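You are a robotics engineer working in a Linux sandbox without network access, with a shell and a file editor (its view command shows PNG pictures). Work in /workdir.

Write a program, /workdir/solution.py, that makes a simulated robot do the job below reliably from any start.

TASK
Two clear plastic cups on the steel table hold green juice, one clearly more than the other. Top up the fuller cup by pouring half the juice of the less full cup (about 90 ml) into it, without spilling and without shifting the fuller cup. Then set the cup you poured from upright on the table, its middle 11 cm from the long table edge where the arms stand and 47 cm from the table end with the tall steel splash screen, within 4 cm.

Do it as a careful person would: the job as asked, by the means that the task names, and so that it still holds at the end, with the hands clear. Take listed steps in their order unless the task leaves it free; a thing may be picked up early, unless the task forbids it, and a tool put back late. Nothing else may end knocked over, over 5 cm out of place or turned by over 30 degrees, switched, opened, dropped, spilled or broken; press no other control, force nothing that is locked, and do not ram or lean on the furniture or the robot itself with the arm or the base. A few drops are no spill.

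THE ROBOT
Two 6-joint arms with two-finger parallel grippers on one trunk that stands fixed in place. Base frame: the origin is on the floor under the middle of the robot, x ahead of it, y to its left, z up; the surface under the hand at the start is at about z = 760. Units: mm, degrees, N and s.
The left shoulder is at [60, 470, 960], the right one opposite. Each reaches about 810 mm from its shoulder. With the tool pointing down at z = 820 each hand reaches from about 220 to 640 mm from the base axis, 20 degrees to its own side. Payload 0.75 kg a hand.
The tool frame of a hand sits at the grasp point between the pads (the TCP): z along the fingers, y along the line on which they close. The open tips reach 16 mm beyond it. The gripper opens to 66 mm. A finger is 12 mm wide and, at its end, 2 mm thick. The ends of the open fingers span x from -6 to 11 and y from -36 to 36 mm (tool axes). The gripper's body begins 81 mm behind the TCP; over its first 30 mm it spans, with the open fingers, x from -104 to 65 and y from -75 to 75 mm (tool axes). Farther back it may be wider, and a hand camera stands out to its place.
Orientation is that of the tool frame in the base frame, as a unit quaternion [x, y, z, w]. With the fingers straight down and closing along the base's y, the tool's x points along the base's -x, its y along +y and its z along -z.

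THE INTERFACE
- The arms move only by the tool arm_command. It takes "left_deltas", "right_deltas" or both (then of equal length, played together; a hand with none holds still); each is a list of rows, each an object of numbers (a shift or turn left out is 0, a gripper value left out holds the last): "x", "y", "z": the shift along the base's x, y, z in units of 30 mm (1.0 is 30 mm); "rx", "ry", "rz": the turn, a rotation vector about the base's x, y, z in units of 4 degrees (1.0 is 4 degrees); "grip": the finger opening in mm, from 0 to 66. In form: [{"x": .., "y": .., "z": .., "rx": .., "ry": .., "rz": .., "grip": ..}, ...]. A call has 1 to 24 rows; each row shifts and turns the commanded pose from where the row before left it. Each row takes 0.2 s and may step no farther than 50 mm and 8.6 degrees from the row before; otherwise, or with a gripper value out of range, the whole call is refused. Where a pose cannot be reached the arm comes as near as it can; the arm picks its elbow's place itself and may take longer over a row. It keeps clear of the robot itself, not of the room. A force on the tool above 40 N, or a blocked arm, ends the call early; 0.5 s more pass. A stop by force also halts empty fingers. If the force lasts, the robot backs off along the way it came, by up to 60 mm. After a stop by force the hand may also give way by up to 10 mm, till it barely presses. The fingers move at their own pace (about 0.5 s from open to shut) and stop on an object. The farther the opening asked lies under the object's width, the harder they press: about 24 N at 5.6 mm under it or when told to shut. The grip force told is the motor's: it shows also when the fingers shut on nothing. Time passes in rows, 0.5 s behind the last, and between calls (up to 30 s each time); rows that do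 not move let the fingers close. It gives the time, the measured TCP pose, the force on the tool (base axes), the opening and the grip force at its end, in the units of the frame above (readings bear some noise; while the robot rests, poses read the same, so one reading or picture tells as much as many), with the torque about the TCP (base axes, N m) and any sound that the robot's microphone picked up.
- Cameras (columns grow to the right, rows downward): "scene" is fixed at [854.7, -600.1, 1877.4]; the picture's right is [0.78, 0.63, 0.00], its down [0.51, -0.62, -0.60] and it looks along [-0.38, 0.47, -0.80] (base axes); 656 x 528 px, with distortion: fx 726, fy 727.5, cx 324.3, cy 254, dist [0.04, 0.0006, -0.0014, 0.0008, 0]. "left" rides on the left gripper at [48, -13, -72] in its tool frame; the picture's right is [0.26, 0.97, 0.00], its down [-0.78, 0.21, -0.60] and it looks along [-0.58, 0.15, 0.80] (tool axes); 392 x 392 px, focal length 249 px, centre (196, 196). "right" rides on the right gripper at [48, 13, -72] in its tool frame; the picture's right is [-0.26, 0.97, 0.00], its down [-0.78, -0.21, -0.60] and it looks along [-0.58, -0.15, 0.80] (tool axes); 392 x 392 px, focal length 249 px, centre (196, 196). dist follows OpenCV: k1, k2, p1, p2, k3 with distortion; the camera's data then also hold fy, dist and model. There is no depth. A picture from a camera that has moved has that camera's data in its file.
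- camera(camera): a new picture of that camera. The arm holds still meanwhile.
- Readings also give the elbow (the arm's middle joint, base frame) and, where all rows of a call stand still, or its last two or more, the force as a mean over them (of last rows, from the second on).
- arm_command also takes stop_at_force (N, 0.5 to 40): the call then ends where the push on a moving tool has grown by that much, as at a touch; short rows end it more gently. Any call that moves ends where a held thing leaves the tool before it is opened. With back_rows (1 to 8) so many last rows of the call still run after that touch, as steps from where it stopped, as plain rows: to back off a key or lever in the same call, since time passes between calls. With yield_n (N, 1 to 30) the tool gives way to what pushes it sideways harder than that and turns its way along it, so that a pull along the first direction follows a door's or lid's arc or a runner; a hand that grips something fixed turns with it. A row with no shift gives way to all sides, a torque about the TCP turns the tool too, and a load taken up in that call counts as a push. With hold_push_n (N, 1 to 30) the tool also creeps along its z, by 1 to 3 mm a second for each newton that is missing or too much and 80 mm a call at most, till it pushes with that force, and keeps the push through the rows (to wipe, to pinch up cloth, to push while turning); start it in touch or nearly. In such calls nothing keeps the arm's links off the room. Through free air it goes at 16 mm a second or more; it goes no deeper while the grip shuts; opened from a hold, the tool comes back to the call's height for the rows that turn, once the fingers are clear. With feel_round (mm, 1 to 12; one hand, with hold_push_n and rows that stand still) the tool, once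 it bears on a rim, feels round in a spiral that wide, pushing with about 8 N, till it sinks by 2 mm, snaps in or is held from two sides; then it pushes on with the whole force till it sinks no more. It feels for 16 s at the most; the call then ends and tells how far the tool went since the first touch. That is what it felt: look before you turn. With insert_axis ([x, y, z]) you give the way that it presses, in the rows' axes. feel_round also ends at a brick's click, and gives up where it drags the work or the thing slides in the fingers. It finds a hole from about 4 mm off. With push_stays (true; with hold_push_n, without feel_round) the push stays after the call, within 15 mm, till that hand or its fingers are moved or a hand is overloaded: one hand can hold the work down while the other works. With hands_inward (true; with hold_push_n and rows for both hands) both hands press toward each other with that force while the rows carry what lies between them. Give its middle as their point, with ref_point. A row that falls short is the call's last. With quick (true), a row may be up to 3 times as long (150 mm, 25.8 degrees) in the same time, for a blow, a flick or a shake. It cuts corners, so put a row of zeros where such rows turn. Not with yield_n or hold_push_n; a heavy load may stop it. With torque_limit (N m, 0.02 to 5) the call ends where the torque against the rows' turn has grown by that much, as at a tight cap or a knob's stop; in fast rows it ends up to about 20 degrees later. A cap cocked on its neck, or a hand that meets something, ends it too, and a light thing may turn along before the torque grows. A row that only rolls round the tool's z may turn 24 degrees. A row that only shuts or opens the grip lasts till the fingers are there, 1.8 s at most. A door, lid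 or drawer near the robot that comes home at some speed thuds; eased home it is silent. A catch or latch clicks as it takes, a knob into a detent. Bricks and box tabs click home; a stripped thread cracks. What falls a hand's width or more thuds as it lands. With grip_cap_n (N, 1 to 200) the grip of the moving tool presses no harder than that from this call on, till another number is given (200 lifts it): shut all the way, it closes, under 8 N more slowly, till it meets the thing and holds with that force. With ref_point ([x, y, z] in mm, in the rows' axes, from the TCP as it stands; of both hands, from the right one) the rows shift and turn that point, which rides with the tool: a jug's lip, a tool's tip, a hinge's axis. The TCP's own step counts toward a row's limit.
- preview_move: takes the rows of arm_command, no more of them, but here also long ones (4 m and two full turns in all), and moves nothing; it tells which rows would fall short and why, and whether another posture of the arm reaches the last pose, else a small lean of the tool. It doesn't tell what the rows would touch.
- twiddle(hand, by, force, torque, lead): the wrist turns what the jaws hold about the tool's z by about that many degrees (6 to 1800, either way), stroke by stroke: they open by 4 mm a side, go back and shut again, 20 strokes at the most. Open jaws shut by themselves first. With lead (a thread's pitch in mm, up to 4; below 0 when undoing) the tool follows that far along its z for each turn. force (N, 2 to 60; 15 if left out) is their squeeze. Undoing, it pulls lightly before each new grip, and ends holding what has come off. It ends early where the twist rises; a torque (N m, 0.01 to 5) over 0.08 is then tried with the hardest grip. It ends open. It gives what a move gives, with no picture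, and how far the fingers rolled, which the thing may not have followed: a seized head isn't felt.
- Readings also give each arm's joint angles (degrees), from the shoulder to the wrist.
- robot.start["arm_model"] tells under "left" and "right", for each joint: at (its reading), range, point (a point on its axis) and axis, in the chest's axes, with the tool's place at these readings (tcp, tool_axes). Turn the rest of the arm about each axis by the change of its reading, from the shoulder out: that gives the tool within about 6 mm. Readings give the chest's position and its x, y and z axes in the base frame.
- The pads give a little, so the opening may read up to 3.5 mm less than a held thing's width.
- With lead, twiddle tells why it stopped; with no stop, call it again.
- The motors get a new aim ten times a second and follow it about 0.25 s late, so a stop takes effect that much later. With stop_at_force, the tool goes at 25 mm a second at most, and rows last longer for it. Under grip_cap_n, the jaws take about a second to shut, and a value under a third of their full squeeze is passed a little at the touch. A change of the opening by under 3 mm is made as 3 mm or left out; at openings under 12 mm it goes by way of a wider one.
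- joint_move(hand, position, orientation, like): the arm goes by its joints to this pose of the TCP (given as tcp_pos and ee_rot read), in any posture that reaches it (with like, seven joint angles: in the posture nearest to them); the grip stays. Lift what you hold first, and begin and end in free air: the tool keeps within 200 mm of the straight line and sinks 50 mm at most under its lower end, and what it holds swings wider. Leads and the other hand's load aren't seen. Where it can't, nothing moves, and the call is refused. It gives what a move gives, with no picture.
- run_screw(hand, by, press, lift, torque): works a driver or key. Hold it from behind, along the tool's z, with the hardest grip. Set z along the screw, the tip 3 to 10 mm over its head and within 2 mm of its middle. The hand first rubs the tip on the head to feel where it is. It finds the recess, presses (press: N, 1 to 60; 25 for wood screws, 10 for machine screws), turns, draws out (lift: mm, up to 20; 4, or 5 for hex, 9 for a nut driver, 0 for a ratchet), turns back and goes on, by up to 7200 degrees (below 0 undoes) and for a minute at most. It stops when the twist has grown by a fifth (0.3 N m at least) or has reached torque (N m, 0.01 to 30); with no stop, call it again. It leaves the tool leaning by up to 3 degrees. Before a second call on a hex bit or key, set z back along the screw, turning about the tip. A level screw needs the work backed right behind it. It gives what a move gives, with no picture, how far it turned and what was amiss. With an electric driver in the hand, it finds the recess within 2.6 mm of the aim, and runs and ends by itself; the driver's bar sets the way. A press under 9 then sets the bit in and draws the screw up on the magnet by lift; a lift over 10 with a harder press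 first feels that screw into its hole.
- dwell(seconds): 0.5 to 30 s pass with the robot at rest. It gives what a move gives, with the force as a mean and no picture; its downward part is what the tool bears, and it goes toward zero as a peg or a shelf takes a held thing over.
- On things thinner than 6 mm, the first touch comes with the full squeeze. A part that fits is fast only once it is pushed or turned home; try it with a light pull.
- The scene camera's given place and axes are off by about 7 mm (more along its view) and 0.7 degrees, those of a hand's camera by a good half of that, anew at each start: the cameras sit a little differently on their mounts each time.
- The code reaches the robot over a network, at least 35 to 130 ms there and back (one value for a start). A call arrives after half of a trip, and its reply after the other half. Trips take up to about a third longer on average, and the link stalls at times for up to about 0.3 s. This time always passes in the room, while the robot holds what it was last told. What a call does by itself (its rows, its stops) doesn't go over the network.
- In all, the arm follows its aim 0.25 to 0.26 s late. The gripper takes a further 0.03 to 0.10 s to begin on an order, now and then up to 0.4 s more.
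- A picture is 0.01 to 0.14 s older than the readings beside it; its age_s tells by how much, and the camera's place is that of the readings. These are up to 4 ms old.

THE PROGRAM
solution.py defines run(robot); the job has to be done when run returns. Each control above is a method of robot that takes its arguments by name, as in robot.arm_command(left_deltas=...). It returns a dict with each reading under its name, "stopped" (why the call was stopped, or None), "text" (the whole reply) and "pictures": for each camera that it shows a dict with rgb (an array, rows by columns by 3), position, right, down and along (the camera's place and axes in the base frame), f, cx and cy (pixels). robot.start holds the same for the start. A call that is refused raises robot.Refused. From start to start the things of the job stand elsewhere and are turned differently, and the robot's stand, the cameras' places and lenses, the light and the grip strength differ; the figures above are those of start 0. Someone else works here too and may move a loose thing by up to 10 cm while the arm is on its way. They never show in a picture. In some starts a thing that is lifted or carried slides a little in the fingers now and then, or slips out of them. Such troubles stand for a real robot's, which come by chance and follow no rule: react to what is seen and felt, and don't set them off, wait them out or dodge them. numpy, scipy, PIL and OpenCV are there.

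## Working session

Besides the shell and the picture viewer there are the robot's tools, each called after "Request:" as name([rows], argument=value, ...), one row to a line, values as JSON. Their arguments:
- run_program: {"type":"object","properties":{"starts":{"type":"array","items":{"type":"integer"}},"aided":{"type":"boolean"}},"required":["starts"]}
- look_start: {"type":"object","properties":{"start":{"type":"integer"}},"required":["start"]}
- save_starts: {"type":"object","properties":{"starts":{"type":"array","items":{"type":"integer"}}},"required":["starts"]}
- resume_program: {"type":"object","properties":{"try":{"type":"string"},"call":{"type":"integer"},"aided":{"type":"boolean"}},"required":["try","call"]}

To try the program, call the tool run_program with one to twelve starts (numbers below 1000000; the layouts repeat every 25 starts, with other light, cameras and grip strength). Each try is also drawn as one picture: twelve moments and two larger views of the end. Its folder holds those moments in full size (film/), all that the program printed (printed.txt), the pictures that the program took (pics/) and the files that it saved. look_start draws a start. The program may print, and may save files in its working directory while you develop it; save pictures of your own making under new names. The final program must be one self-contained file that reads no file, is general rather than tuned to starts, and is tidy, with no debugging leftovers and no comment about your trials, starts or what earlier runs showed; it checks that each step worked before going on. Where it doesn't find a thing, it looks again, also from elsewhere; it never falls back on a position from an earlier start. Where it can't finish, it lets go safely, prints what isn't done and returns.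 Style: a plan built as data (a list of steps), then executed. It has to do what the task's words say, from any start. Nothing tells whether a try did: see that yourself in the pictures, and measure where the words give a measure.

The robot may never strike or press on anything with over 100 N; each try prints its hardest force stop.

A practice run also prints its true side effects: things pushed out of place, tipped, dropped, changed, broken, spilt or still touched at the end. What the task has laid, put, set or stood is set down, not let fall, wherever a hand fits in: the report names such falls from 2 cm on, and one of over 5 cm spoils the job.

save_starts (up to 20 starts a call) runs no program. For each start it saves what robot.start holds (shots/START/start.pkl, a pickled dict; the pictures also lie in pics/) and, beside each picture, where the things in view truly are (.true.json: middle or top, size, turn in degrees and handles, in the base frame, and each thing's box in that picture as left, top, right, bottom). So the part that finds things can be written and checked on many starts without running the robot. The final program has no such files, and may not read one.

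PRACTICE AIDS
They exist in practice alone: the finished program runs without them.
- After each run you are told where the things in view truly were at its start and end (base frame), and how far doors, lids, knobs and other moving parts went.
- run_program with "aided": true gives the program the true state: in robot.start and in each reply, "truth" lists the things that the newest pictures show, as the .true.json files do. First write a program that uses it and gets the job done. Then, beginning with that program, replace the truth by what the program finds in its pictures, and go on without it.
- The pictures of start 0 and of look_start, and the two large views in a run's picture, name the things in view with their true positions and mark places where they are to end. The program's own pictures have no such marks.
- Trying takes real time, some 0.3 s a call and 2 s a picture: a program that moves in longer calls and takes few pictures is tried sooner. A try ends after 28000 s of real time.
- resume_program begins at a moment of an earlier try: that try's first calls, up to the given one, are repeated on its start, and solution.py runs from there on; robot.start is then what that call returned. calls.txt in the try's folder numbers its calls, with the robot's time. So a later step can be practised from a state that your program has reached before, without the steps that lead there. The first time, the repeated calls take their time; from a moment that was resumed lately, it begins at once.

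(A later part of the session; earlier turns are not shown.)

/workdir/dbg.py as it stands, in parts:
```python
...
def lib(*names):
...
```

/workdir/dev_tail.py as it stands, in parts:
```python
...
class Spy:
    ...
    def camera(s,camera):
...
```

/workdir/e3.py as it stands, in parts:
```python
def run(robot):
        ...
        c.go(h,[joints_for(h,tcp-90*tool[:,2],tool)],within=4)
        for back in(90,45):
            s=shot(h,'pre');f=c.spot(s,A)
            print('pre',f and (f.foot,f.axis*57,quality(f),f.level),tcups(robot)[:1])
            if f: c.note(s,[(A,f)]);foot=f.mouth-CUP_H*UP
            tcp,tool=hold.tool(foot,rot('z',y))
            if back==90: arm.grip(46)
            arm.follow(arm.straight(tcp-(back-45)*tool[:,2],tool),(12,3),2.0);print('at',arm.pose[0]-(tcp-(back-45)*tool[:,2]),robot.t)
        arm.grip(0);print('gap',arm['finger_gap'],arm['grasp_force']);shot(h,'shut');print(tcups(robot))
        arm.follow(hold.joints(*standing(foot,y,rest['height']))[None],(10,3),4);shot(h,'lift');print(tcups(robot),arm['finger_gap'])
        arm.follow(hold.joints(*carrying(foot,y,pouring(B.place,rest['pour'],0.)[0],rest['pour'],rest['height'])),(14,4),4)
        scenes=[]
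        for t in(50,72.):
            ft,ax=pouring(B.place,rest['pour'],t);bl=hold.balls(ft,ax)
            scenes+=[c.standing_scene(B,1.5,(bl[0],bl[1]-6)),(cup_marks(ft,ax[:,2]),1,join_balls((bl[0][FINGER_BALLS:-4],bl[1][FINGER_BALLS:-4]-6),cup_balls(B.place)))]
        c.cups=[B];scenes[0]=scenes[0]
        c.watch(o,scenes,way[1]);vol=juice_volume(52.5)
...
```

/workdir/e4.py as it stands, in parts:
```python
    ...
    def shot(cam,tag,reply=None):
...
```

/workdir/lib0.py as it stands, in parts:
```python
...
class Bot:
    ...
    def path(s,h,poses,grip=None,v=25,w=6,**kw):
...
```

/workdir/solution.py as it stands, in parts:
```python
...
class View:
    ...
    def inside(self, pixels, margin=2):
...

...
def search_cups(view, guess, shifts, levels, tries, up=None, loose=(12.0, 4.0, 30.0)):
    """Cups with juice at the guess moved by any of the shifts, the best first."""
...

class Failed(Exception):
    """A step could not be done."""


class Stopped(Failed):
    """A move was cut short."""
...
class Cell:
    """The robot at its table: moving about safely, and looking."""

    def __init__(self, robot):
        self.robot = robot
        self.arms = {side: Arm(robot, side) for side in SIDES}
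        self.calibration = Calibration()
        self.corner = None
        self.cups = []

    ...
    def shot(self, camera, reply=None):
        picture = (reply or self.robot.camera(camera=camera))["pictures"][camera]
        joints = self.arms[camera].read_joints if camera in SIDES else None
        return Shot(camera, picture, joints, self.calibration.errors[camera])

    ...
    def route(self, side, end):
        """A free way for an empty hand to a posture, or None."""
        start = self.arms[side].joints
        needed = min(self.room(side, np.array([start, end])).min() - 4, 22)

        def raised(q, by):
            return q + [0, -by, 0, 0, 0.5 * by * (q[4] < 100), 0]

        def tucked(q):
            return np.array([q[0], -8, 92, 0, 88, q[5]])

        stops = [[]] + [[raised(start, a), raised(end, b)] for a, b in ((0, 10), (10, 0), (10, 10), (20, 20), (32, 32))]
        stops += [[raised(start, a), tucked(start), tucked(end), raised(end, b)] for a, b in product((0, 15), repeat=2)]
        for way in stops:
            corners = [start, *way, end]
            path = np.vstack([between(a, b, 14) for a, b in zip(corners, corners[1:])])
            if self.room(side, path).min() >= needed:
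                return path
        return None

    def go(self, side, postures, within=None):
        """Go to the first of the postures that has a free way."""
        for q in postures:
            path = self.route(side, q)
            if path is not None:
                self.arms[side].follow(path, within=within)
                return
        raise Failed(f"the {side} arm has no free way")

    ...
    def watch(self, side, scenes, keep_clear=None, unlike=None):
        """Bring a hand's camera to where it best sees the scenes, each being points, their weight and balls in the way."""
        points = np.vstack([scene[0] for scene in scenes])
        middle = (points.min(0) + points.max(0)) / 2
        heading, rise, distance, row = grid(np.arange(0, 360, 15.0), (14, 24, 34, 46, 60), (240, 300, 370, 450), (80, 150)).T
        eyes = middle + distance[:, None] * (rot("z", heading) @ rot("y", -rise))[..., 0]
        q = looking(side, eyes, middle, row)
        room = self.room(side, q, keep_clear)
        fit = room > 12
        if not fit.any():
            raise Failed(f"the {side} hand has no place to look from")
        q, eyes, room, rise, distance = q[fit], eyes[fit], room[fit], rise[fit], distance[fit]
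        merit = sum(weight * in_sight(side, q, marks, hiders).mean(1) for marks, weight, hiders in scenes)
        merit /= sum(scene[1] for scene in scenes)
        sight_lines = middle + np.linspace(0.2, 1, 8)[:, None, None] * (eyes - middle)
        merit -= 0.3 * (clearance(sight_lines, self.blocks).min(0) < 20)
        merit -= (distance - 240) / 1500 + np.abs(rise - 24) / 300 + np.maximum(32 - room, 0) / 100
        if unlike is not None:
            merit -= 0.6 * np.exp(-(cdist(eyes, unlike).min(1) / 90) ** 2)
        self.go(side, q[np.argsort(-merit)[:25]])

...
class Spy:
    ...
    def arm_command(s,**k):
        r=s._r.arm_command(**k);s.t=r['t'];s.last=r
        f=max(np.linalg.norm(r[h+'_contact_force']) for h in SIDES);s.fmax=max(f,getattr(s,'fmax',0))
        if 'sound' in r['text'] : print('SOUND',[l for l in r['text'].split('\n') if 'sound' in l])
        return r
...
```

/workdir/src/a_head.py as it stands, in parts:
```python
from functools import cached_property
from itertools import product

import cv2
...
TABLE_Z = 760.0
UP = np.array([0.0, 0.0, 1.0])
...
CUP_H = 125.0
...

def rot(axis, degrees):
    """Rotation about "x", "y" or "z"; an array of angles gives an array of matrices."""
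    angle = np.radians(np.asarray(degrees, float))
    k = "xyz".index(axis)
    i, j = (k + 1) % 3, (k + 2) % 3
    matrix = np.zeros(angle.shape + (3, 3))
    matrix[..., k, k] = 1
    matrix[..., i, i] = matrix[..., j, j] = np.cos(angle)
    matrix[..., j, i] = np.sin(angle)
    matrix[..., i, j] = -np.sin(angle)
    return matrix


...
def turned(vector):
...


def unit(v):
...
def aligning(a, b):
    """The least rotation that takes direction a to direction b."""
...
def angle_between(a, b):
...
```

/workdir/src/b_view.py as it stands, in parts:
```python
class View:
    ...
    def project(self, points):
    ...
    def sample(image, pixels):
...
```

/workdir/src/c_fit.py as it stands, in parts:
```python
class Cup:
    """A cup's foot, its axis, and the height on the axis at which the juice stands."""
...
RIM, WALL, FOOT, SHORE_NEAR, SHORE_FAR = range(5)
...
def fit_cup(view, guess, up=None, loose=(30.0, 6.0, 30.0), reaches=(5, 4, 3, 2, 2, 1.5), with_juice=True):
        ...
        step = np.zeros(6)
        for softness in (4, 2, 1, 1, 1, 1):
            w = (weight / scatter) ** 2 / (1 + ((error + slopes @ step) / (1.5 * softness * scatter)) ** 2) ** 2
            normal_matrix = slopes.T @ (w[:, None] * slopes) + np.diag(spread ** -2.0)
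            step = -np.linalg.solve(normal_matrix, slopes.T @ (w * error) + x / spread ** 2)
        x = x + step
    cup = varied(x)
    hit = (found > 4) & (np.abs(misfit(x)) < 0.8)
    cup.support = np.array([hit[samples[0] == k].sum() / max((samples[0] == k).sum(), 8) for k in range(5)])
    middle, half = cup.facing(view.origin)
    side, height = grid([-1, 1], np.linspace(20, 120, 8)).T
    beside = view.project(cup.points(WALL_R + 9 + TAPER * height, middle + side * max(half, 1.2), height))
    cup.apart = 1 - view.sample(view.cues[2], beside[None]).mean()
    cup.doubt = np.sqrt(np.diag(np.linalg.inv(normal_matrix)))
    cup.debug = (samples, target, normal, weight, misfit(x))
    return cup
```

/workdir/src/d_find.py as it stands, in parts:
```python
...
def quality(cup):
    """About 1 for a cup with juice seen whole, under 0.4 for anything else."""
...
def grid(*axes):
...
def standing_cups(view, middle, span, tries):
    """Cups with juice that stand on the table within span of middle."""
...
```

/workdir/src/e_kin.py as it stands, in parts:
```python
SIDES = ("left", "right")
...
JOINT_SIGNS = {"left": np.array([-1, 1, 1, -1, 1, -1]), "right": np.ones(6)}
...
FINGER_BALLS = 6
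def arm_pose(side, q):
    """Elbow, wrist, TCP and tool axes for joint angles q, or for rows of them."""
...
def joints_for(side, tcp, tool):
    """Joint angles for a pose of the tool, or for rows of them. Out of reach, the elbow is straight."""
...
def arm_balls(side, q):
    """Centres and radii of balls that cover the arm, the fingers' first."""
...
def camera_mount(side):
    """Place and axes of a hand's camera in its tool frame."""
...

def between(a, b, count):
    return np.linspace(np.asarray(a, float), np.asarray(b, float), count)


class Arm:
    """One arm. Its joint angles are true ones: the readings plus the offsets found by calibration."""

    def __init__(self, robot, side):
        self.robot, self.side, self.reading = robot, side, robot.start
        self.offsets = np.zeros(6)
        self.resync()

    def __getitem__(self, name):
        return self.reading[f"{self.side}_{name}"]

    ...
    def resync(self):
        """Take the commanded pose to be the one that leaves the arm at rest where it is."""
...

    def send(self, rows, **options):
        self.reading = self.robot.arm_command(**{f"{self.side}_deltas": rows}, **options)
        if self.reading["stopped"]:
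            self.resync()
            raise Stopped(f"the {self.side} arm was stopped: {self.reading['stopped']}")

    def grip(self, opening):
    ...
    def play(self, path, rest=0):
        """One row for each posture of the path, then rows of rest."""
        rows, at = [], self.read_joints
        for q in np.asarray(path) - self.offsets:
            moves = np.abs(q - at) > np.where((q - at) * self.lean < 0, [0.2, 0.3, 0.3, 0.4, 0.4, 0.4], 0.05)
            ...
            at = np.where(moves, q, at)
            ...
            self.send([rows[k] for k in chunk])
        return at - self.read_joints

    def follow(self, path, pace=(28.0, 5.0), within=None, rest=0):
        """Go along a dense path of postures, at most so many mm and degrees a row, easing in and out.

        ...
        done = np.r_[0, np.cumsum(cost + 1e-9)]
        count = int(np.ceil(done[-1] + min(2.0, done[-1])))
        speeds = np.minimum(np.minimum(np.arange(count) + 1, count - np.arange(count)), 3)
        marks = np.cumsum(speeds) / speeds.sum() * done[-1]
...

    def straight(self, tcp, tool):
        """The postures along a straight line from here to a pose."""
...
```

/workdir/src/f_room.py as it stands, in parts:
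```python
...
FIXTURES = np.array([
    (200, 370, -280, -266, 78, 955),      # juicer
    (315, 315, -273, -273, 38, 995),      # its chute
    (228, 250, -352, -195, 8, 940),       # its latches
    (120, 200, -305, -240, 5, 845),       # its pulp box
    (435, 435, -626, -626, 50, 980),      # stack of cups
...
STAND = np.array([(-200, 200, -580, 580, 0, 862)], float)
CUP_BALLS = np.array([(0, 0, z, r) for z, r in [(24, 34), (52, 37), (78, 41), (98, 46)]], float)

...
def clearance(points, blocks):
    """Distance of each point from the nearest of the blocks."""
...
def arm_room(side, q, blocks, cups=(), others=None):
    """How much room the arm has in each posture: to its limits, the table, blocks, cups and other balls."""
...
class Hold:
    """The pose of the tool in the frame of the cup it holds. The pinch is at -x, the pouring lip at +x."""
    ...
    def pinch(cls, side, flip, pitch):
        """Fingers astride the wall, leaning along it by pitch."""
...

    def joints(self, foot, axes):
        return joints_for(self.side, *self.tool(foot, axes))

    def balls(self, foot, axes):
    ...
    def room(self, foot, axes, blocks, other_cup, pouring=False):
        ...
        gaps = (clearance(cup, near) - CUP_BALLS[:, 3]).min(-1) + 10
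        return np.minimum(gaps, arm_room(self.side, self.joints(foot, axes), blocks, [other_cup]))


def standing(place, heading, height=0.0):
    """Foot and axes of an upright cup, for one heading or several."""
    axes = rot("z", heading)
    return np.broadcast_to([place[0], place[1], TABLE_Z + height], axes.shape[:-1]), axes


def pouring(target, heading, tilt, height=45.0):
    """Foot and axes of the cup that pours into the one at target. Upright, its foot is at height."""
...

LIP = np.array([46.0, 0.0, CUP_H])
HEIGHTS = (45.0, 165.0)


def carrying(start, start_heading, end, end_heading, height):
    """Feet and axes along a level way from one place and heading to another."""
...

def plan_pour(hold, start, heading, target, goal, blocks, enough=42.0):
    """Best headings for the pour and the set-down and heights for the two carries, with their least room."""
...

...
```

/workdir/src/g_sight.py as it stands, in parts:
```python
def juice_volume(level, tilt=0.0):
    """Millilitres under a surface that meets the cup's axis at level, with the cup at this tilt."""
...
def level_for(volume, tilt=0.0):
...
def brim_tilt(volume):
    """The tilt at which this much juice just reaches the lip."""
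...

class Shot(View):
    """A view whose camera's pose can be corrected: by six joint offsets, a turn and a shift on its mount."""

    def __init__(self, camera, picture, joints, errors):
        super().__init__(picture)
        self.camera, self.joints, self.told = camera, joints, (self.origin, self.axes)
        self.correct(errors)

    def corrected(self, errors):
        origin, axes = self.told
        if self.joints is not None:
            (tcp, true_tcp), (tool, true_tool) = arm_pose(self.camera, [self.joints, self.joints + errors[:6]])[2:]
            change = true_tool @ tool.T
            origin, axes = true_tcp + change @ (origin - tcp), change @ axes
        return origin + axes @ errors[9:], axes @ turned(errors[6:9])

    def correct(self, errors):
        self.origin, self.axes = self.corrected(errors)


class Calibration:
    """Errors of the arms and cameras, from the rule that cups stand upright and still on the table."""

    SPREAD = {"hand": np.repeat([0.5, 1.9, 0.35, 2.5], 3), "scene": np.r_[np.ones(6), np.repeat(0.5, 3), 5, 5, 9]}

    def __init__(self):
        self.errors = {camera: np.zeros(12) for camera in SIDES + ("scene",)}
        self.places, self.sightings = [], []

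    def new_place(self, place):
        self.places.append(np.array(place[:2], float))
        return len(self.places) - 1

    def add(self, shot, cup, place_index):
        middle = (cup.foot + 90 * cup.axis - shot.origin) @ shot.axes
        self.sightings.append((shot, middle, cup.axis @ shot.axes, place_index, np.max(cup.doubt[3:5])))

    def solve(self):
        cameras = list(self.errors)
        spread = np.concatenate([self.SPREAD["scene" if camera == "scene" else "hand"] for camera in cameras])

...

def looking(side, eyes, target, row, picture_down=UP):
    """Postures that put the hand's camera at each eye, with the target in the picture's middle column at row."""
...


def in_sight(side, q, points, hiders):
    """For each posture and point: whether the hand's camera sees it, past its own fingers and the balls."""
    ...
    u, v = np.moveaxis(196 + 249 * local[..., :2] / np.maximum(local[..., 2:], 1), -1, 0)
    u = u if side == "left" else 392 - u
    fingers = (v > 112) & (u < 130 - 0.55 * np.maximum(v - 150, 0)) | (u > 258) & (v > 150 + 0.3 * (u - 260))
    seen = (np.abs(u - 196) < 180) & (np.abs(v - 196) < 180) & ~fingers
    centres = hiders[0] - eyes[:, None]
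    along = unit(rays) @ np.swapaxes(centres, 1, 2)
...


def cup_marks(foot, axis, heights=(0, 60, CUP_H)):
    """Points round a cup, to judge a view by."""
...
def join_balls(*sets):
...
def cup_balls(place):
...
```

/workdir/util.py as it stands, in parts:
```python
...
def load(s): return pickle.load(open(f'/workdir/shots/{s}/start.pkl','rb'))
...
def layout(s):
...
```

View /workdir/pics/m.png

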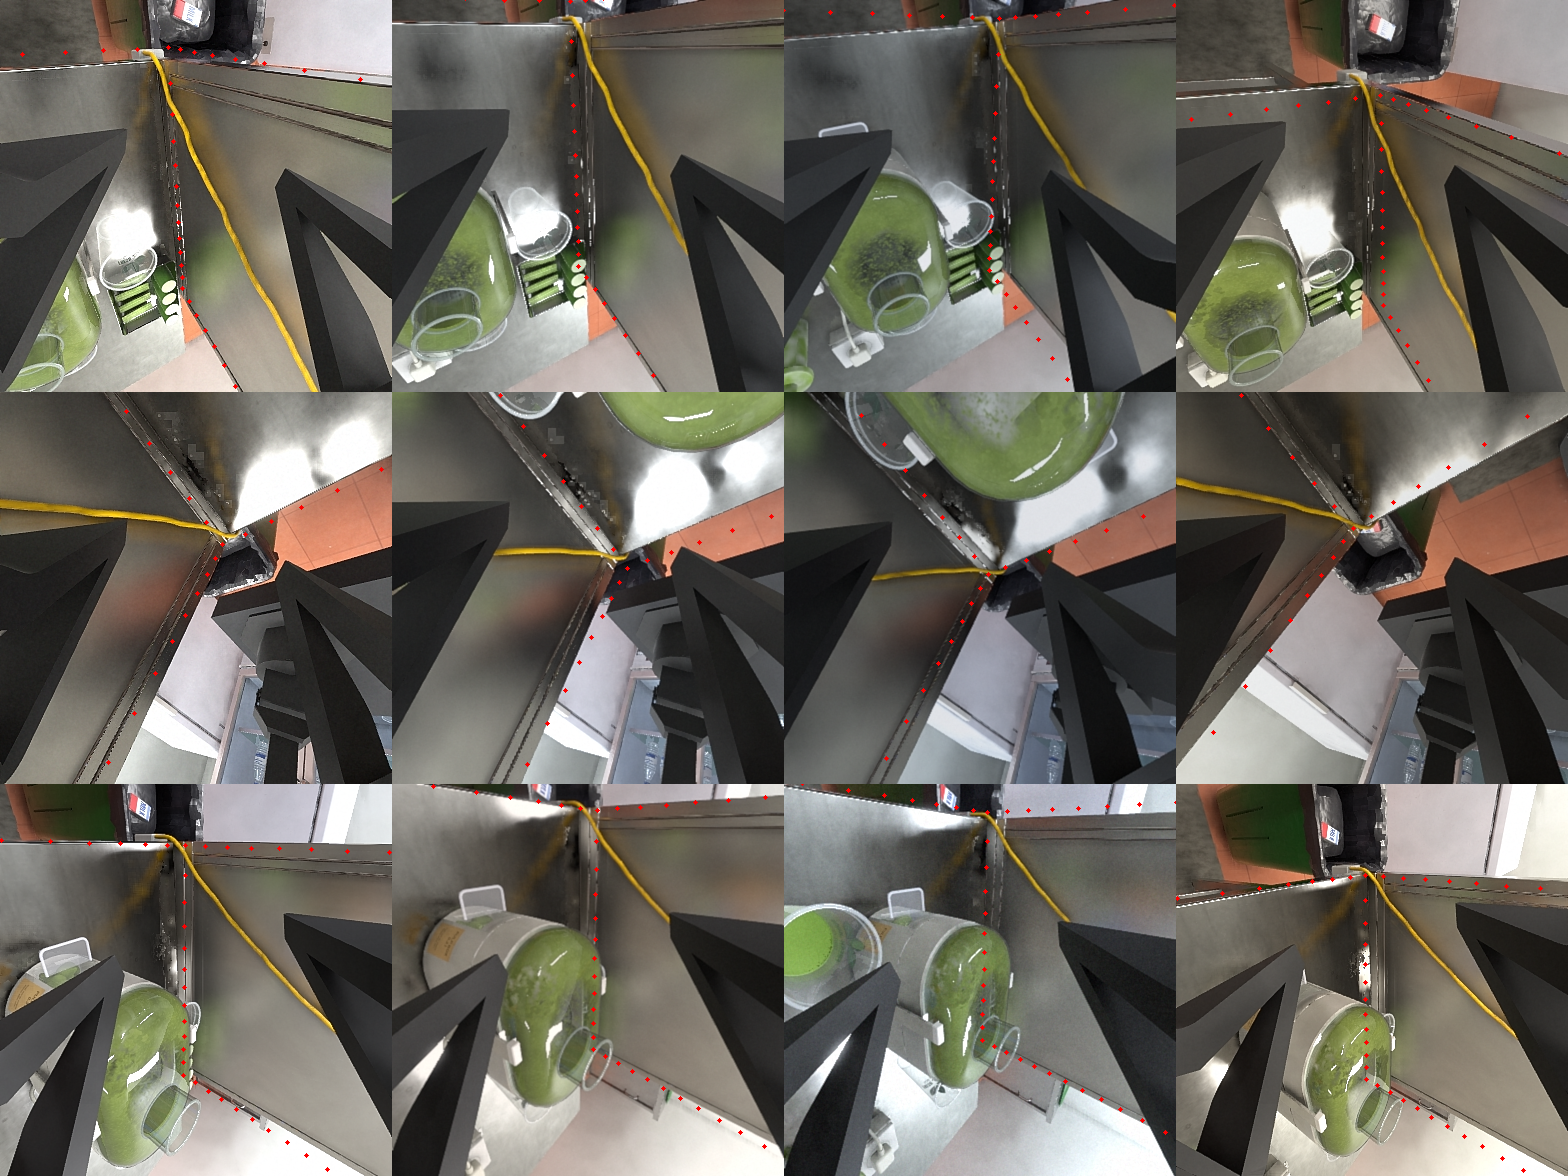

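```bash
cd /workdir; cat > src/h_table.py <<'E'


# The three lines that meet at the table's corner by the screen: near edge, foot of the screen, its upright edge.
CORNER_LINES = np.array([(0, -240, 0), (170, 0, 0), (0, 0, 300)], float)


def grain(shot):
    """For each pixel, the way that edges run there, as a doubled angle, and how clear they are, up to 1."""
    image = cv2.GaussianBlur(np.sqrt(shot.rgb + 10), (0, 0), 0.7)
    dx, dy = cv2.Sobel(image, -1, 1, 0) / 8, cv2.Sobel(image, -1, 0, 1) / 8
    xx, yy, xy = (cv2.GaussianBlur(product.sum(2), (0, 0), 1.3) for product in (dx * dx, dy * dy, dx * dy))
    field = np.dstack([yy - xx, -2 * xy]) / (xx + yy + 0.06)[..., None]
    if shot.camera in SIDES:
        v, u = np.indices(xx.shape)
        field[behind_fingers(shot.camera, u, v)] = 0
    field[[0, -1]] = field[:, [0, -1]] = 0
    return field.astype(np.float32)


def find_corner(shot, guess, span, step=3.0):
    """The table's corner within span of the guess, and how well the picture shows it, from 0 to 1."""
    field = grain(shot)
    corners = grid(np.arange(-span[0], span[0], step), np.arange(-span[1], span[1], step), [TABLE_Z]) + [*guess, 0]
    start = shot.project(corners)
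    shares = np.linspace(0.08, 1, 20)[:, None]
    scores = np.ones(len(corners))
    for line in CORNER_LINES:
        reach = shot.project(corners + line) - start
        best = np.zeros(len(corners))
        for turn in np.arange(-5.0, 5.1, 1.0):
            arm = reach @ rot("z", turn)[:2, :2]
            pixels = start[:, None] + shares * arm[:, None]
            doubled = 2 * np.arctan2(arm[:, 1:], arm[:, :1])
            a, b = (shot.sample(field[..., k], pixels) for k in (0, 1))
            along, across = a * np.cos(doubled) + b * np.sin(doubled), b * np.cos(doubled) - a * np.sin(doubled)
            best = np.maximum(best, np.maximum(along - 1.5 * np.abs(across), 0).mean(1) * (1 - 0.004 * turn ** 2))
        scores *= best
    k = np.argmax(scores)
    rival = scores[np.linalg.norm(corners - corners[k], axis=1) > 45]
    return corners[k, :2], scores[k] ** (1 / 3), rival.max() ** (1 / 3)
E
python3 - <<'E'
s=open('/workdir/src/g_sight.py').read()
s=s.replace('''    u = u if side == "left" else 392 - u
    fingers = (v > 112) & (u < 130 - 0.55 * np.maximum(v - 150, 0)) | (u > 258) & (v > 150 + 0.3 * (u - 260))
    seen = (np.abs(u - 196) < 180) & (np.abs(v - 196) < 180) & ~fingers
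''','''    seen = (np.abs(u - 196) < 180) & (np.abs(v - 196) < 180) & ~behind_fingers(side, u, v)
''')
s=s.replace('''def in_sight(''','''def behind_fingers(side, u, v):
    """Whether the open fingers may cover these pixels of their hand's camera."""
    u = u if side == "left" else 392 - u
    return (v > 106) & (u < 134 - 0.5 * np.maximum(v - 155, 0)) | (u > 254 + 0.13 * (v - 170)) & (v > 148 + 0.3 * (u - 260))


def in_sight(''')
open('/workdir/src/g_sight.py','w').write(s)
E
cat > t9.py <<'E'
from dbg import *
import time
G=lib();globals().update(G)
import os
def prep(s):
    f=f'runs/007_start{s}/cal.pkl';L=pickle.load(open(f'runs/007_start{s}/log.pkl','rb'))
    if os.path.exists(f): return L,pickle.load(open(f,'rb'))
    cal=Calibration();a,b,T=layout(s%25);ix=[cal.new_place(a),cal.new_place(b)];E=[]
    for tag,cam,p,q,_ in L:
        if tag=='corner': E.append(dict(cal.errors));continue
        sh=Shot(cam,p,q,cal.errors[cam])
        for i,pl in zip(ix,(a,b)):
            f_=[c for c in standing_cups(sh,pl,(40,40),3) if quality(c)>.45]
            if f_: cal.add(sh,f_[0],i)
        cal.solve()
    out=(E[0],cal.errors);pickle.dump(out,open(f,'wb'));return L,out
if __name__=='__main__':
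  for s in (100,101,103,104,106,107,109,111):
    L,(e0,e1)=prep(s);C=layout(s%25)[2]+[-310,540]
    for e in (e0,e1):
        line=f'{s} '
        for tag,cam,p,q,_ in L:
            if tag!='corner': continue
            t=time.time();c,sc,rv=find_corner(Shot(cam,p,q,e[cam]),(300,565),(130,160));line+=f' | {(c-C).round()} {sc:.2f} {rv:.2f}'
        print(line,'%.1fs'%(time.time()-t))
E
python3 t9.py
```

```text
100  | [5. 2.] 0.54 0.35 | [-7. -4.] 0.70 0.51 | [-4. 23.] 0.74 0.62 0.7s
100  | [2. 2.] 0.55 0.35 | [-7. -4.] 0.71 0.58 | [-4. 23.] 0.74 0.60 0.7s
101  | [-1.  8.] 0.64 0.33 | [-1.  8.] 0.71 0.53 | [8. 5.] 0.70 0.63 0.7s
101  | [5. 2.] 0.63 0.34 | [-4.  2.] 0.70 0.48 | [ 5. 14.] 0.71 0.59 0.8s
103  | [11. -1.] 0.56 0.32 | [  2. -16.] 0.68 0.52 | [-1. 23.] 0.58 0.54 0.6s
103  | [ 8. -1.] 0.57 0.34 | [ -1. -10.] 0.68 0.53 | [-1. 20.] 0.59 0.52 0.4s
104  | [13.  6.] 0.63 0.34 | [ 16. -27.] 0.75 0.54 | [ -5. -18.] 0.71 0.64 0.3s
104  | [ 7. 12.] 0.62 0.35 | [  7. -24.] 0.73 0.56 | [-11.  -9.] 0.71 0.63 0.4s
106  | [10.  1.] 0.48 0.33 | [ -5. -26.] 0.65 0.49 | [  7. -14.] 0.68 0.58 0.6s
106  | [13.  4.] 0.47 0.31 | [ 1. -8.] 0.69 0.54 | [  7. -23.] 0.68 0.58 0.6s
107  | [4. 9.] 0.70 0.38 | [ 1. -6.] 0.72 0.55 | [ 10. -12.] 0.65 0.59 0.7s
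107  | [4. 6.] 0.71 0.40 | [ 4. -6.] 0.72 0.55 | [ 4. -9.] 0.68 0.61 0.7s
109  | [4. 1.] 0.59 0.35 | [ 7. 10.] 0.69 0.49 | [  4. -20.] 0.71 0.57 0.7s
109  | [-2.  4.] 0.59 0.36 | [ 1. -2.] 0.68 0.50 | [ 1. -5.] 0.70 0.57 0.6s
111  | [-9.  6.] 0.62 0.37 | [-3.  6.] 0.71 0.59 | [ 6. 30.] 0.69 0.64 0.7s
111  | [0. 6.] 0.63 0.40 | [0. 0.] 0.71 0.57 | [ 6. 27.] 0.69 0.64 0.7s
```

```bash
cd /workdir; cp -r src src_old; python3 - <<'E'
import re
def sub(f,a,b):
    s=open(f).read();assert a in s,(f,a);open(f,'w').write(s.replace(a,b))
# fit: support counts what lies in the picture
sub('src/c_fit.py','''    cup.support = np.array([hit[samples[0] == k].sum() / max((samples[0] == k).sum(), 8) for k in range(5)])
''','''    kinds = samples[0] == np.arange(5)[:, None]
    shown = np.maximum((kinds & view.inside(pixels, 5)).sum(1), 0.65 * kinds.sum(1))
    cup.support = np.minimum((kinds & hit).sum(1) / np.maximum(shown, 8), 1)
''')
sub('src/c_fit.py','''    cup.debug = (samples, target, normal, weight, misfit(x))
''','')
# arms share the readings
sub('src/e_kin.py','''    def __init__(self, robot, side):
        self.robot, self.side, self.reading = robot, side, robot.start
''','''    def __init__(self, robot, side, readings):
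        self.robot, self.side, self.readings = robot, side, readings
''')
sub('src/e_kin.py','self.reading[f"{self.side}_{name}"]','self.readings[f"{self.side}_{name}"]')
sub('src/e_kin.py','''        self.reading = self.robot.arm_command(**{f"{self.side}_deltas": rows}, **options)
        if self.reading["stopped"]:
            self.resync()
            raise Stopped(f"the {self.side} arm was stopped: {self.reading['stopped']}")
''','''        self.readings.update(self.robot.arm_command(**{f"{self.side}_deltas": rows}))
        if self.readings["stopped"]:
            self.resync()
            raise Failed(f"the {self.side} arm was stopped: {self.readings['stopped']}")
''')
sub('src/e_kin.py','def send(self, rows, **options):','def send(self, rows):')
sub('src/e_kin.py','''        return at - self.read_joints
''','''        short = at - self.read_joints
        if np.abs(short).max() > 6:
            self.resync()
            raise Failed(f"the {self.side} arm fell short of its aim")
        return short
''')
s=open('src/f_room.py').read()
i=s.index('def plan_pour(')
s=s[:i]+'''class Way(NamedTuple):
    """A carry at a height that ends at a heading, with the least room on it and on all that follows."""

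    merit: float
    room: float
    heading: float = 0.0
    height: float = HEIGHTS[0]


NO_WAY = Way(-np.inf, -np.inf)
HEADINGS = np.arange(-180.0, 180.0, 15.0)


def plan_carry(hold, start, heading, end, end_heading, receiver, blocks, end_room):
    """The better of a low and a high carry. end_room is the room there at each of the two heights."""
    ways = []
    for height, limit in zip(HEIGHTS, end_room):
        room = min(hold.room(*carrying(start, heading, end, end_heading, height), blocks, receiver).min(), limit, AMPLE)
        turn = abs((heading - end_heading + 180) % 360 - 180)
        ways.append(Way(room - 0.03 * turn - 0.05 * (height - HEIGHTS[0]), room, end_heading, height))
    return max(ways)


def plan_rest(hold, start, heading, goal, receiver, blocks):
    """The best way to take the held cup to the goal and leave it there."""
    room = hold.standing_room(goal, HEADINGS, blocks, receiver)
    return max(plan_carry(hold, start, heading, goal, HEADINGS[k], receiver, blocks, [room[k]] * 2)
               for k in np.argsort(-room)[:6])


def plan_pour(hold, start, heading, goal, receiver, blocks):
    """The best way to take the held cup to the receiver, pour, and still get to the goal."""
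    tilts = np.array([0, 20, 45, 58, 70, 80.0])[:, None]
    room = np.array([hold.room(*pouring(receiver, HEADINGS, tilts, height), blocks, receiver, True).min(0)
                     for height in HEIGHTS])
    best = NO_WAY
    for k in np.argsort(-room[0])[:6]:
        if room[0, k] < max(best.merit, 0):
            break
        beside = pouring(receiver, HEADINGS[k], 0.0)[0]
        there = plan_carry(hold, start, heading, beside, HEADINGS[k], receiver, blocks, room[:, k])
        back = plan_rest(hold, beside, HEADINGS[k], goal, receiver, blocks)
        least = min(there.room, back.room)
        best = max(best, there._replace(merit=least + there.merit - there.room + back.merit - back.room, room=least))
    return best


def plan_grasp(source, goal, receiver, blocks, plan_next):
    """The pinch and the heading that leave most room for all that follows, or None."""
    best, best_merit = None, -np.inf
    for side, flip, pitch in product(SIDES, (1, -1), (32, 42, 50)):
        hold = Hold.pinch(side, flip, pitch)
        room = hold.standing_room(source, HEADINGS, blocks, receiver)
        for k in np.argsort(-room)[:5]:
            if room[k] > max(best_merit, LEAST_ROOM):
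                way = plan_next(hold, source, HEADINGS[k], goal, receiver, blocks)
                merit = way.merit - max(0, way.room - room[k])
                if way.room > LEAST_ROOM and merit > best_merit:
                    best, best_merit = (hold, HEADINGS[k]), merit
    return best
'''
s=s.replace('''        return np.minimum(gaps, arm_room(self.side, self.joints(foot, axes), blocks, [other_cup]))
''','''        return np.minimum(gaps, arm_room(self.side, self.joints(foot, axes), blocks, [other_cup]))

    def standing_room(self, place, headings, blocks, other_cup):
        """Room for taking or leaving the cup on the table."""
        foot, axes = standing(place, headings)
        return np.minimum(self.room(foot, axes, blocks, other_cup),
                          arm_room(self.side, self.joints(foot, axes, STAND_OFF), blocks, [other_cup]))
''')
s=s.replace('''    def joints(self, foot, axes):
        return joints_for(self.side, *self.tool(foot, axes))
''','''    def joints(self, foot, axes, back=0.0):
        """The posture that holds the cup there, or that has drawn back from it by so much."""
        tcp, tool = self.tool(foot, axes)
        return joints_for(self.side, tcp - back * tool[..., 2], tool)
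''')
s=s.replace('''

LIP = np.array([46.0, 0.0, CUP_H])
HEIGHTS = (45.0, 165.0)
''','')
s=s.replace('''CUP_BALLS = np.array''','''# Where things may stand while the table's corner is not known, in the base frame.
UNSURVEYED = np.array([(240, 1000, -900, 900, 0, 900), (370, 1000, 100, 900, 0, 1000), (470, 1000, -900, 900, 0, 1000),
                       (240, 1000, 450, 900, 0, 1310), (240, 1000, -900, -400, 0, 1230)], float)
# The layer over the table in which a cup may stand anywhere.
CUP_LAYER = np.array([(200, 1000, -900, 900, 0, TABLE_Z + CUP_H)], float)

LIP = np.array([46.0, 0.0, CUP_H])
HEIGHTS = (45.0, 165.0)
STAND_OFF = 90.0
LEAST_ROOM, AMPLE = 3.0, 42.0
NO_BALLS = np.zeros((0, 3)), np.zeros(0)
CUP_BALLS = np.array''')
open('src/f_room.py','w').write(s)
sub('src/a_head.py','from itertools import product\n','from itertools import combinations, count, product\nfrom typing import Callable, NamedTuple\n')
sub('src/e_kin.py','count = int(np.ceil(done[-1] + min(2.0, done[-1])))','rows = int(np.ceil(done[-1] + min(2.0, done[-1])))')
sub('src/e_kin.py','np.minimum(np.minimum(np.arange(count) + 1, count - np.arange(count)), 3)','np.minimum(np.minimum(np.arange(rows) + 1, rows - np.arange(rows)), 3)')
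sub('src/e_kin.py','''def between(a, b, count):
    return np.linspace(np.asarray(a, float), np.asarray(b, float), count)''','''def between(a, b, steps):
    return np.linspace(np.asarray(a, float), np.asarray(b, float), steps)''')
sub('src/a_head.py','''def rot(axis''','''class Failed(Exception):
    """A step did not work."""


def rot(axis''')

s=open('src/g_sight.py').read()
i=s.index('class Shot(View)');j=s.index('def looking(')
s=s[:i]+'''class Shot(View):
    """A view whose camera's pose can be corrected: by six joint offsets, a turn and a shift on its mount."""

    def __init__(self, camera, picture, joints, errors):
        super().__init__(picture)
        self.camera, self.joints, self.told = camera, joints, (self.origin, self.axes)
        self.origin, self.axes = self.corrected(errors)

    def corrected(self, errors):
        origin, axes = self.told
        if self.joints is not None:
            (tcp, true_tcp), (tool, true_tool) = arm_pose(self.camera, [self.joints, self.joints + errors[:6]])[2:]
            change = true_tool @ tool.T
            origin, axes = true_tcp + change @ (origin - tcp), change @ axes
        return origin + axes @ errors[9:], axes @ turned(errors[6:9])


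class Sighting:
    """A standing cup in a shot, kept in the camera's frame. Sightings with one label are of a cup that stayed put."""

    labels = count()

    def __init__(self, shot, cup):
        self.shot, self.level, self.quality, self.doubt = shot, cup.level, quality(cup), np.max(cup.doubt[3:5])
        self.offset, self.axis = (cup.foot + 90 * cup.axis - shot.origin) @ shot.axes, cup.axis @ shot.axes
        self.label = next(self.labels)

    @property
    def middle(self):
        return self.shot.origin + self.shot.axes @ self.offset

    @property
    def place(self):
        return self.middle[:2]

    def misfit(self, origin, axes, place):
        """How far it is from standing upright at that place, seen from that pose, in units of its own scatter."""
        miss = origin + axes @ self.offset - [*place, TABLE_Z + 90]
        distance = np.linalg.norm(self.offset)
        ray = axes @ self.offset / distance
        return np.r_[(miss - (miss @ ray) * ray) / 1.5, miss @ ray / (1 + distance / 110),
                     (axes @ self.axis)[:2] / np.radians(0.5 + self.doubt)]


class Calibration:
    """Errors of the arms and cameras, from the rule that cups stand upright and still on the table."""

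    CAMERAS = SIDES + ("scene",)
    SPREAD = np.r_[np.tile(np.repeat([0.5, 1.9, 0.35, 2.5], 3), 2), np.ones(6), np.repeat(0.5, 3), 5, 5, 9]

    def __init__(self):
        self.errors = dict(zip(self.CAMERAS, np.zeros((3, 12))))
        self.sightings = []

    def solve(self):
        """Fit the errors. A sighting that does not fit its fellows is of a cup that was moved, and is set apart."""
        while self.sightings:
            misses = self.adjust()
            if misses.max() < 6:
                return
            worst = self.sightings[np.argmax(misses)]
            if sum(sighting.label == worst.label for sighting in self.sightings) > 1:
                worst.label = next(Sighting.labels)
            else:
                self.sightings.remove(worst)

    def adjust(self):
        places = {sighting.label: sighting.place for sighting in self.sightings}
        shots = list({id(sighting.shot): sighting.shot for sighting in self.sightings}.values())

        def misfit(x):
            errors, at = dict(zip(self.CAMERAS, x[:36].reshape(3, 12))), dict(zip(places, x[36:].reshape(-1, 2)))
            poses = {shot: shot.corrected(errors[shot.camera]) for shot in shots}
            return np.concatenate([x[:36] / self.SPREAD] + [s.misfit(*poses[s.shot], at[s.label]) for s in self.sightings])

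        fit = least_squares(misfit, np.concatenate([*self.errors.values(), *places.values()]),
                            loss="soft_l1", f_scale=2.0, max_nfev=15, ftol=1e-3)
        self.errors = dict(zip(self.CAMERAS, fit.x[:36].reshape(3, 12)))
        for shot in shots:
            self.correct(shot)
        return np.linalg.norm(fit.fun[36:].reshape(-1, 6)[:, :4], axis=1)

    def correct(self, shot):
        shot.origin, shot.axes = shot.corrected(self.errors[shot.camera])


'''+s[j:]
open('src/g_sight.py','w').write(s)
sub('src/h_table.py','''    rival = scores[np.linalg.norm(corners - corners[k], axis=1) > 45]
    return corners[k, :2], scores[k] ** (1 / 3), rival.max() ** (1 / 3)''','''    return corners[k], scores[k] ** (1 / 3)''')
sub('src/h_table.py','''product.sum(2), (0, 0), 1.3) for product in''','''term.sum(2), (0, 0), 1.3) for term in''')
E
cat > src/i_job.py <<'E'


# Looks at the table's corner: hand, place of its camera, heading of the picture's down, row of the corner.
CORNER_LOOKS = [("left", (450, 250, 1140), 140, 150), ("left", (270, 320, 1190), 0, 70),
                ("right", (300, 80, 1100), 0, 70), ("left", (350, 150, 1140), 120, 150),
                ("left", (150, 300, 1100), 300, 150), ("right", (400, 50, 1140), 250, 110)]
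CORNER_SEARCH = (300, 565), (150, 190)
CUP_SEARCH = (240, -575), (250, 360)


class Known:
    """A cup with juice: its latest sighting, and the levels read in it from near by."""

    def __init__(self, name, sighting, levels):
        self.name, self.seen, self.levels, self.lost = name, sighting, levels, False
        self.place = sighting.place

    @property
    def level(self):
        return float(np.median(self.levels))


def other_side(side):
    return SIDES[1 - SIDES.index(side)]


def apart(a, b):
    return np.linalg.norm(a[:2] - b[:2])


class Cell:
    """The robot at its table: moving about safely, and looking."""

    def __init__(self, robot):
        self.robot, self.readings = robot, dict(robot.start)
        self.arms = {side: Arm(robot, side, self.readings) for side in SIDES}
        self.calibration = Calibration()
        self.first_shots = [self.shot(camera, robot.start) for camera in Calibration.CAMERAS]
        self.corner_looks, self.corner_rays = list(CORNER_LOOKS), []
        self.corner, self.corner_doubt = None, 40.0
        self.cups, self.hold = [], None
        self.poor_eyes = []

    @property
    def blocks(self):
        if self.corner is None:
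            return np.vstack([STAND, UNSURVEYED])
        return np.vstack([STAND, FIXTURES + np.r_[np.repeat(self.corner, 2), self.corner_doubt, 0]])

    @property
    def held(self):
        """Foot and axes of the cup in the hand."""
        return self.hold.cup(*self.arms[self.hold.side].pose)

    def room(self, side, q, keep_clear=NO_BALLS):
        """Room for an empty hand, which keeps above all places where a cup could stand."""
        other = other_side(side)
        balls = arm_balls(other, self.arms[other].joints) if self.hold is None else self.hold.balls(*self.held)
        return arm_room(side, q, np.vstack([self.blocks, CUP_LAYER]), others=join_balls(balls, keep_clear))

    def route(self, side, end):
        """A free way for an empty hand to a posture, or None."""
        start = self.arms[side].joints
        needed = min(self.room(side, np.array([start, end])).min() - 4, 22)

        def raised(q, by):
            return q + [0, -by, 0, 0, 0.5 * by * (q[4] < 100), 0]

        def tucked(q):
            return np.array([q[0], -8, 92, 0, 88, q[5]])

        stops = [[]] + [[raised(start, a), raised(end, b)] for a, b in ((0, 10), (10, 0), (10, 10), (20, 20), (32, 32))]
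        stops += [[raised(start, a), tucked(start), tucked(end), raised(end, b)] for a, b in product((0, 15), repeat=2)]
        for way in stops:
            corners = [start, *way, end]
            path = np.vstack([between(a, b, 14) for a, b in zip(corners, corners[1:])])
            if self.room(side, path).min() >= needed:
                return path
        return None

    def go(self, side, postures, within=None):
        """Go to the first of the postures that has a free way."""
        for q in postures:
            if within is None and np.abs(q - self.arms[side].joints).max() < 2:
                return
            path = self.route(side, q)
            if path is not None:
                self.arms[side].follow(path, within=within)
                return
        raise Failed(f"the {side} arm has no free way")

    def park(self, side, keep_clear=NO_BALLS):
        """Take an empty hand back over the stand."""
        headings = np.array([55, 40, 70, 25, 85, 10]) * JOINT_SIGNS[side][0]
        postures = np.array([[heading, -18, 102, 0, 90, heading] for heading in headings], float)
        room = np.minimum(self.room(side, postures, keep_clear), 45)
        self.go(side, postures[np.argsort(-room, kind="stable")])

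    def eye(self, side):
        tcp, tool = self.arms[side].pose
        return tcp + tool @ camera_mount(side)[0]

    def watch(self, side, scenes, keep_clear=NO_BALLS):
        """Bring a hand's camera to where it best sees the scenes: each is points, their weight and balls in the way."""
        points = np.vstack([scene[0] for scene in scenes])
        middle = (points.min(0) + points.max(0)) / 2
        heading, rise, distance, row = grid(np.arange(0, 360, 15.0), (14, 24, 34, 46, 60),
                                            (240, 300, 370, 450), (80, 150)).T
        eyes = middle + distance[:, None] * (rot("z", heading) @ rot("y", -rise))[..., 0]
        q = looking(side, eyes, middle, row)
        room = self.room(side, q, keep_clear)
        q, eyes, rise, distance, room = (column[room > 12] for column in (q, eyes, rise, distance, room))
        if len(q) == 0:
            raise Failed(f"the {side} hand has no place to look from")
        merit = sum(weight * in_sight(side, q, marks, hiders).mean(1) for marks, weight, hiders in scenes)
        merit /= sum(scene[1] for scene in scenes)
        sight_lines = middle + np.linspace(0.2, 1, 8)[:, None, None] * (eyes - middle)
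        merit -= 0.3 * (clearance(sight_lines, self.blocks).min(0) < 20)
        merit -= (distance - 240) / 1500 + np.abs(rise - 24) / 300 + np.maximum(32 - room, 0) / 100
        for eye in self.poor_eyes:
            merit -= 0.5 * np.exp(-np.sum((eyes - eye) ** 2, 1) / 90 ** 2)
        self.go(side, q[np.argsort(-merit)[:25]])

    def standing_scene(self, place, weight=1.0, hiders=NO_BALLS):
        balls = [cup_balls(cup.place) for cup in self.cups if apart(cup.place, place) > 60]
        return cup_marks([*place, TABLE_Z], UP), weight, join_balls(hiders, *balls)

    def shot(self, camera, reply=None):
        picture = (reply or self.robot.camera(camera=camera))["pictures"][camera]
        joints = self.arms[camera].read_joints if camera in SIDES else None
        return Shot(camera, picture, joints, self.calibration.errors[camera])

    def calibrate(self):
        self.calibration.solve()
        for side, arm in self.arms.items():
            arm.offsets = self.calibration.errors[side][:6]

    def corner_estimates(self):
        places = []
        for shot, offset in self.corner_rays:
            self.calibration.correct(shot)
            ray = shot.axes @ offset
            places.append((shot.origin + ray * (TABLE_Z - shot.origin[2]) / ray[2])[:2])
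        return places

    def settle_corner(self, tolerance):
        """Take the corner from the two looks that agree best, if they agree well enough."""
        pair = min(combinations(self.corner_estimates(), 2), key=lambda pair: apart(*pair), default=None)
        if pair is None or apart(*pair) > tolerance:
            return False
        self.corner = np.mean(pair, 0)
        return True

    def find_table(self, tolerance=60.0):
        """Find the corner of the table's near edge and its end with the screen."""
        while not self.settle_corner(tolerance):
            if not self.corner_looks:
                self.corner_looks = list(CORNER_LOOKS)
                raise Failed("the table's corner was not found")
            side, eye, heading, row = self.corner_looks.pop(0)
            guess = np.median(self.corner_estimates() or [CORNER_SEARCH[0]], 0)
            shifts = grid(*[(0, -35, 35)] * 3)
            q = looking(side, eye + shifts, np.r_[guess + [20, -20], TABLE_Z + 20], row, rot("z", heading)[:, 0])
            if side == "right" or self.calibration.sightings:
                self.park(other_side(side))
            room = self.room(side, q)
            order = np.argsort(np.linalg.norm(shifts, axis=1) / 10 - np.minimum(room, 25))
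            if room.max() > 10:
                self.go(side, q[order][room[order] > 10])
                shot = self.shot(side)
                corner, clearness = find_corner(shot, *CORNER_SEARCH)
                if clearness > 0.42:
                    self.corner_rays.append((shot, (corner - shot.origin) @ shot.axes))

    def scan(self, shot, middle, span, tries):
        """Sightings of the cups with juice that stand free on the table within span of middle."""
        fixtures = FIXTURES + np.r_[np.repeat(self.corner, 2), 0, 0]
        return [Sighting(shot, cup) for cup in standing_cups(shot, middle, span, tries)
                if cup.support[RIM] > 0.25 and clearance(cup.foot + 60 * cup.axis, fixtures) > 10]

    def find_cups(self):
        """Find the two cups in the first pictures and look at them with both hands, till each was seen twice."""
        middle, span = self.corner + CUP_SEARCH[0], CUP_SEARCH[1]
        sightings = [sighting for shot in self.first_shots for sighting in self.scan(shot, middle, span, 10)]
        for looks in range(7):
            groups = self.two_best(sightings)
            near = [[sighting for sighting in group if sighting.shot not in self.first_shots] for group in groups]
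            if any(sighting.shot.camera == "left" for group in near for sighting in group):
                self.corner_doubt = 0.0
            self.settle_corner(np.inf)
            if len(near) == 2 and min(map(len, near)) >= (2 if looks < 5 else 1):
                break
            if looks == 6:
                raise Failed("two cups with juice were not found")
            scenes = [self.standing_scene(group[-1].place, 1 / (1 + len(seen)),
                                          join_balls(NO_BALLS, *[cup_balls(g[-1].place) for g in groups if g is not group]))
                      for group, seen in zip(groups, near)]
            if len(groups) < 2 or looks > 3:
                scenes += [self.standing_scene(middle + shift, 0.4) for shift in grid((-130, 60), (-130, 130))]
            side = SIDES[looks % 2]
            self.park(other_side(side))
            self.watch(side, scenes)
            self.poor_eyes.append(self.eye(side))
            sightings += self.scan(self.shot(side), middle, span, 10)
        self.poor_eyes = []
        near.sort(key=lambda group: np.median([sighting.level for sighting in group]))
        self.cups = [Known(name, group[-1], [sighting.level for sighting in group])
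                     for name, group in zip(("less full cup", "fuller cup"), near)]
        if self.cups[1].level - self.cups[0].level < 5:
            raise Failed("neither cup is clearly fuller")

    def two_best(self, sightings):
        """Group the sightings by cup, keep the two surest groups, and calibrate by them."""
        groups = {}
        for sighting in sightings:
            self.calibration.correct(sighting.shot)
        for sighting in sorted(sightings, key=lambda sighting: -sighting.quality):
            leader = min(groups, key=lambda leader: apart(leader.place, sighting.place), default=None)
            if leader is None or apart(leader.place, sighting.place) > 65:
                leader = sighting
            groups.setdefault(leader, []).append(sighting)

        def sureness(group):
            return sum(s.quality ** 2 * (1 if s.shot in self.first_shots else 3) for s in group)

        best = [sorted(group, key=sightings.index) for group in sorted(groups.values(), key=sureness, reverse=True)[:2]]
        for group in best:
            label = next(Sighting.labels)
            for sighting in group:
                sighting.label = label
        self.calibration.sightings = sum(best, [])
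        self.calibrate()
        return best

    def spot(self, shot, known, levels, spans=(20, 125)):
        """A sighting of a known cup with its level between the levels, near its place or where it was moved to."""
        rivals = [cup.place for cup in self.cups if cup is not known and not cup.lost]
        for span in spans:
            for sighting in self.scan(shot, known.place, (span, span), 3 if span < 50 else 8):
                if (sighting.quality > 0.45 and levels[0] < sighting.level < levels[1]
                        and all(apart(sighting.place, place) > 60 for place in rivals)):
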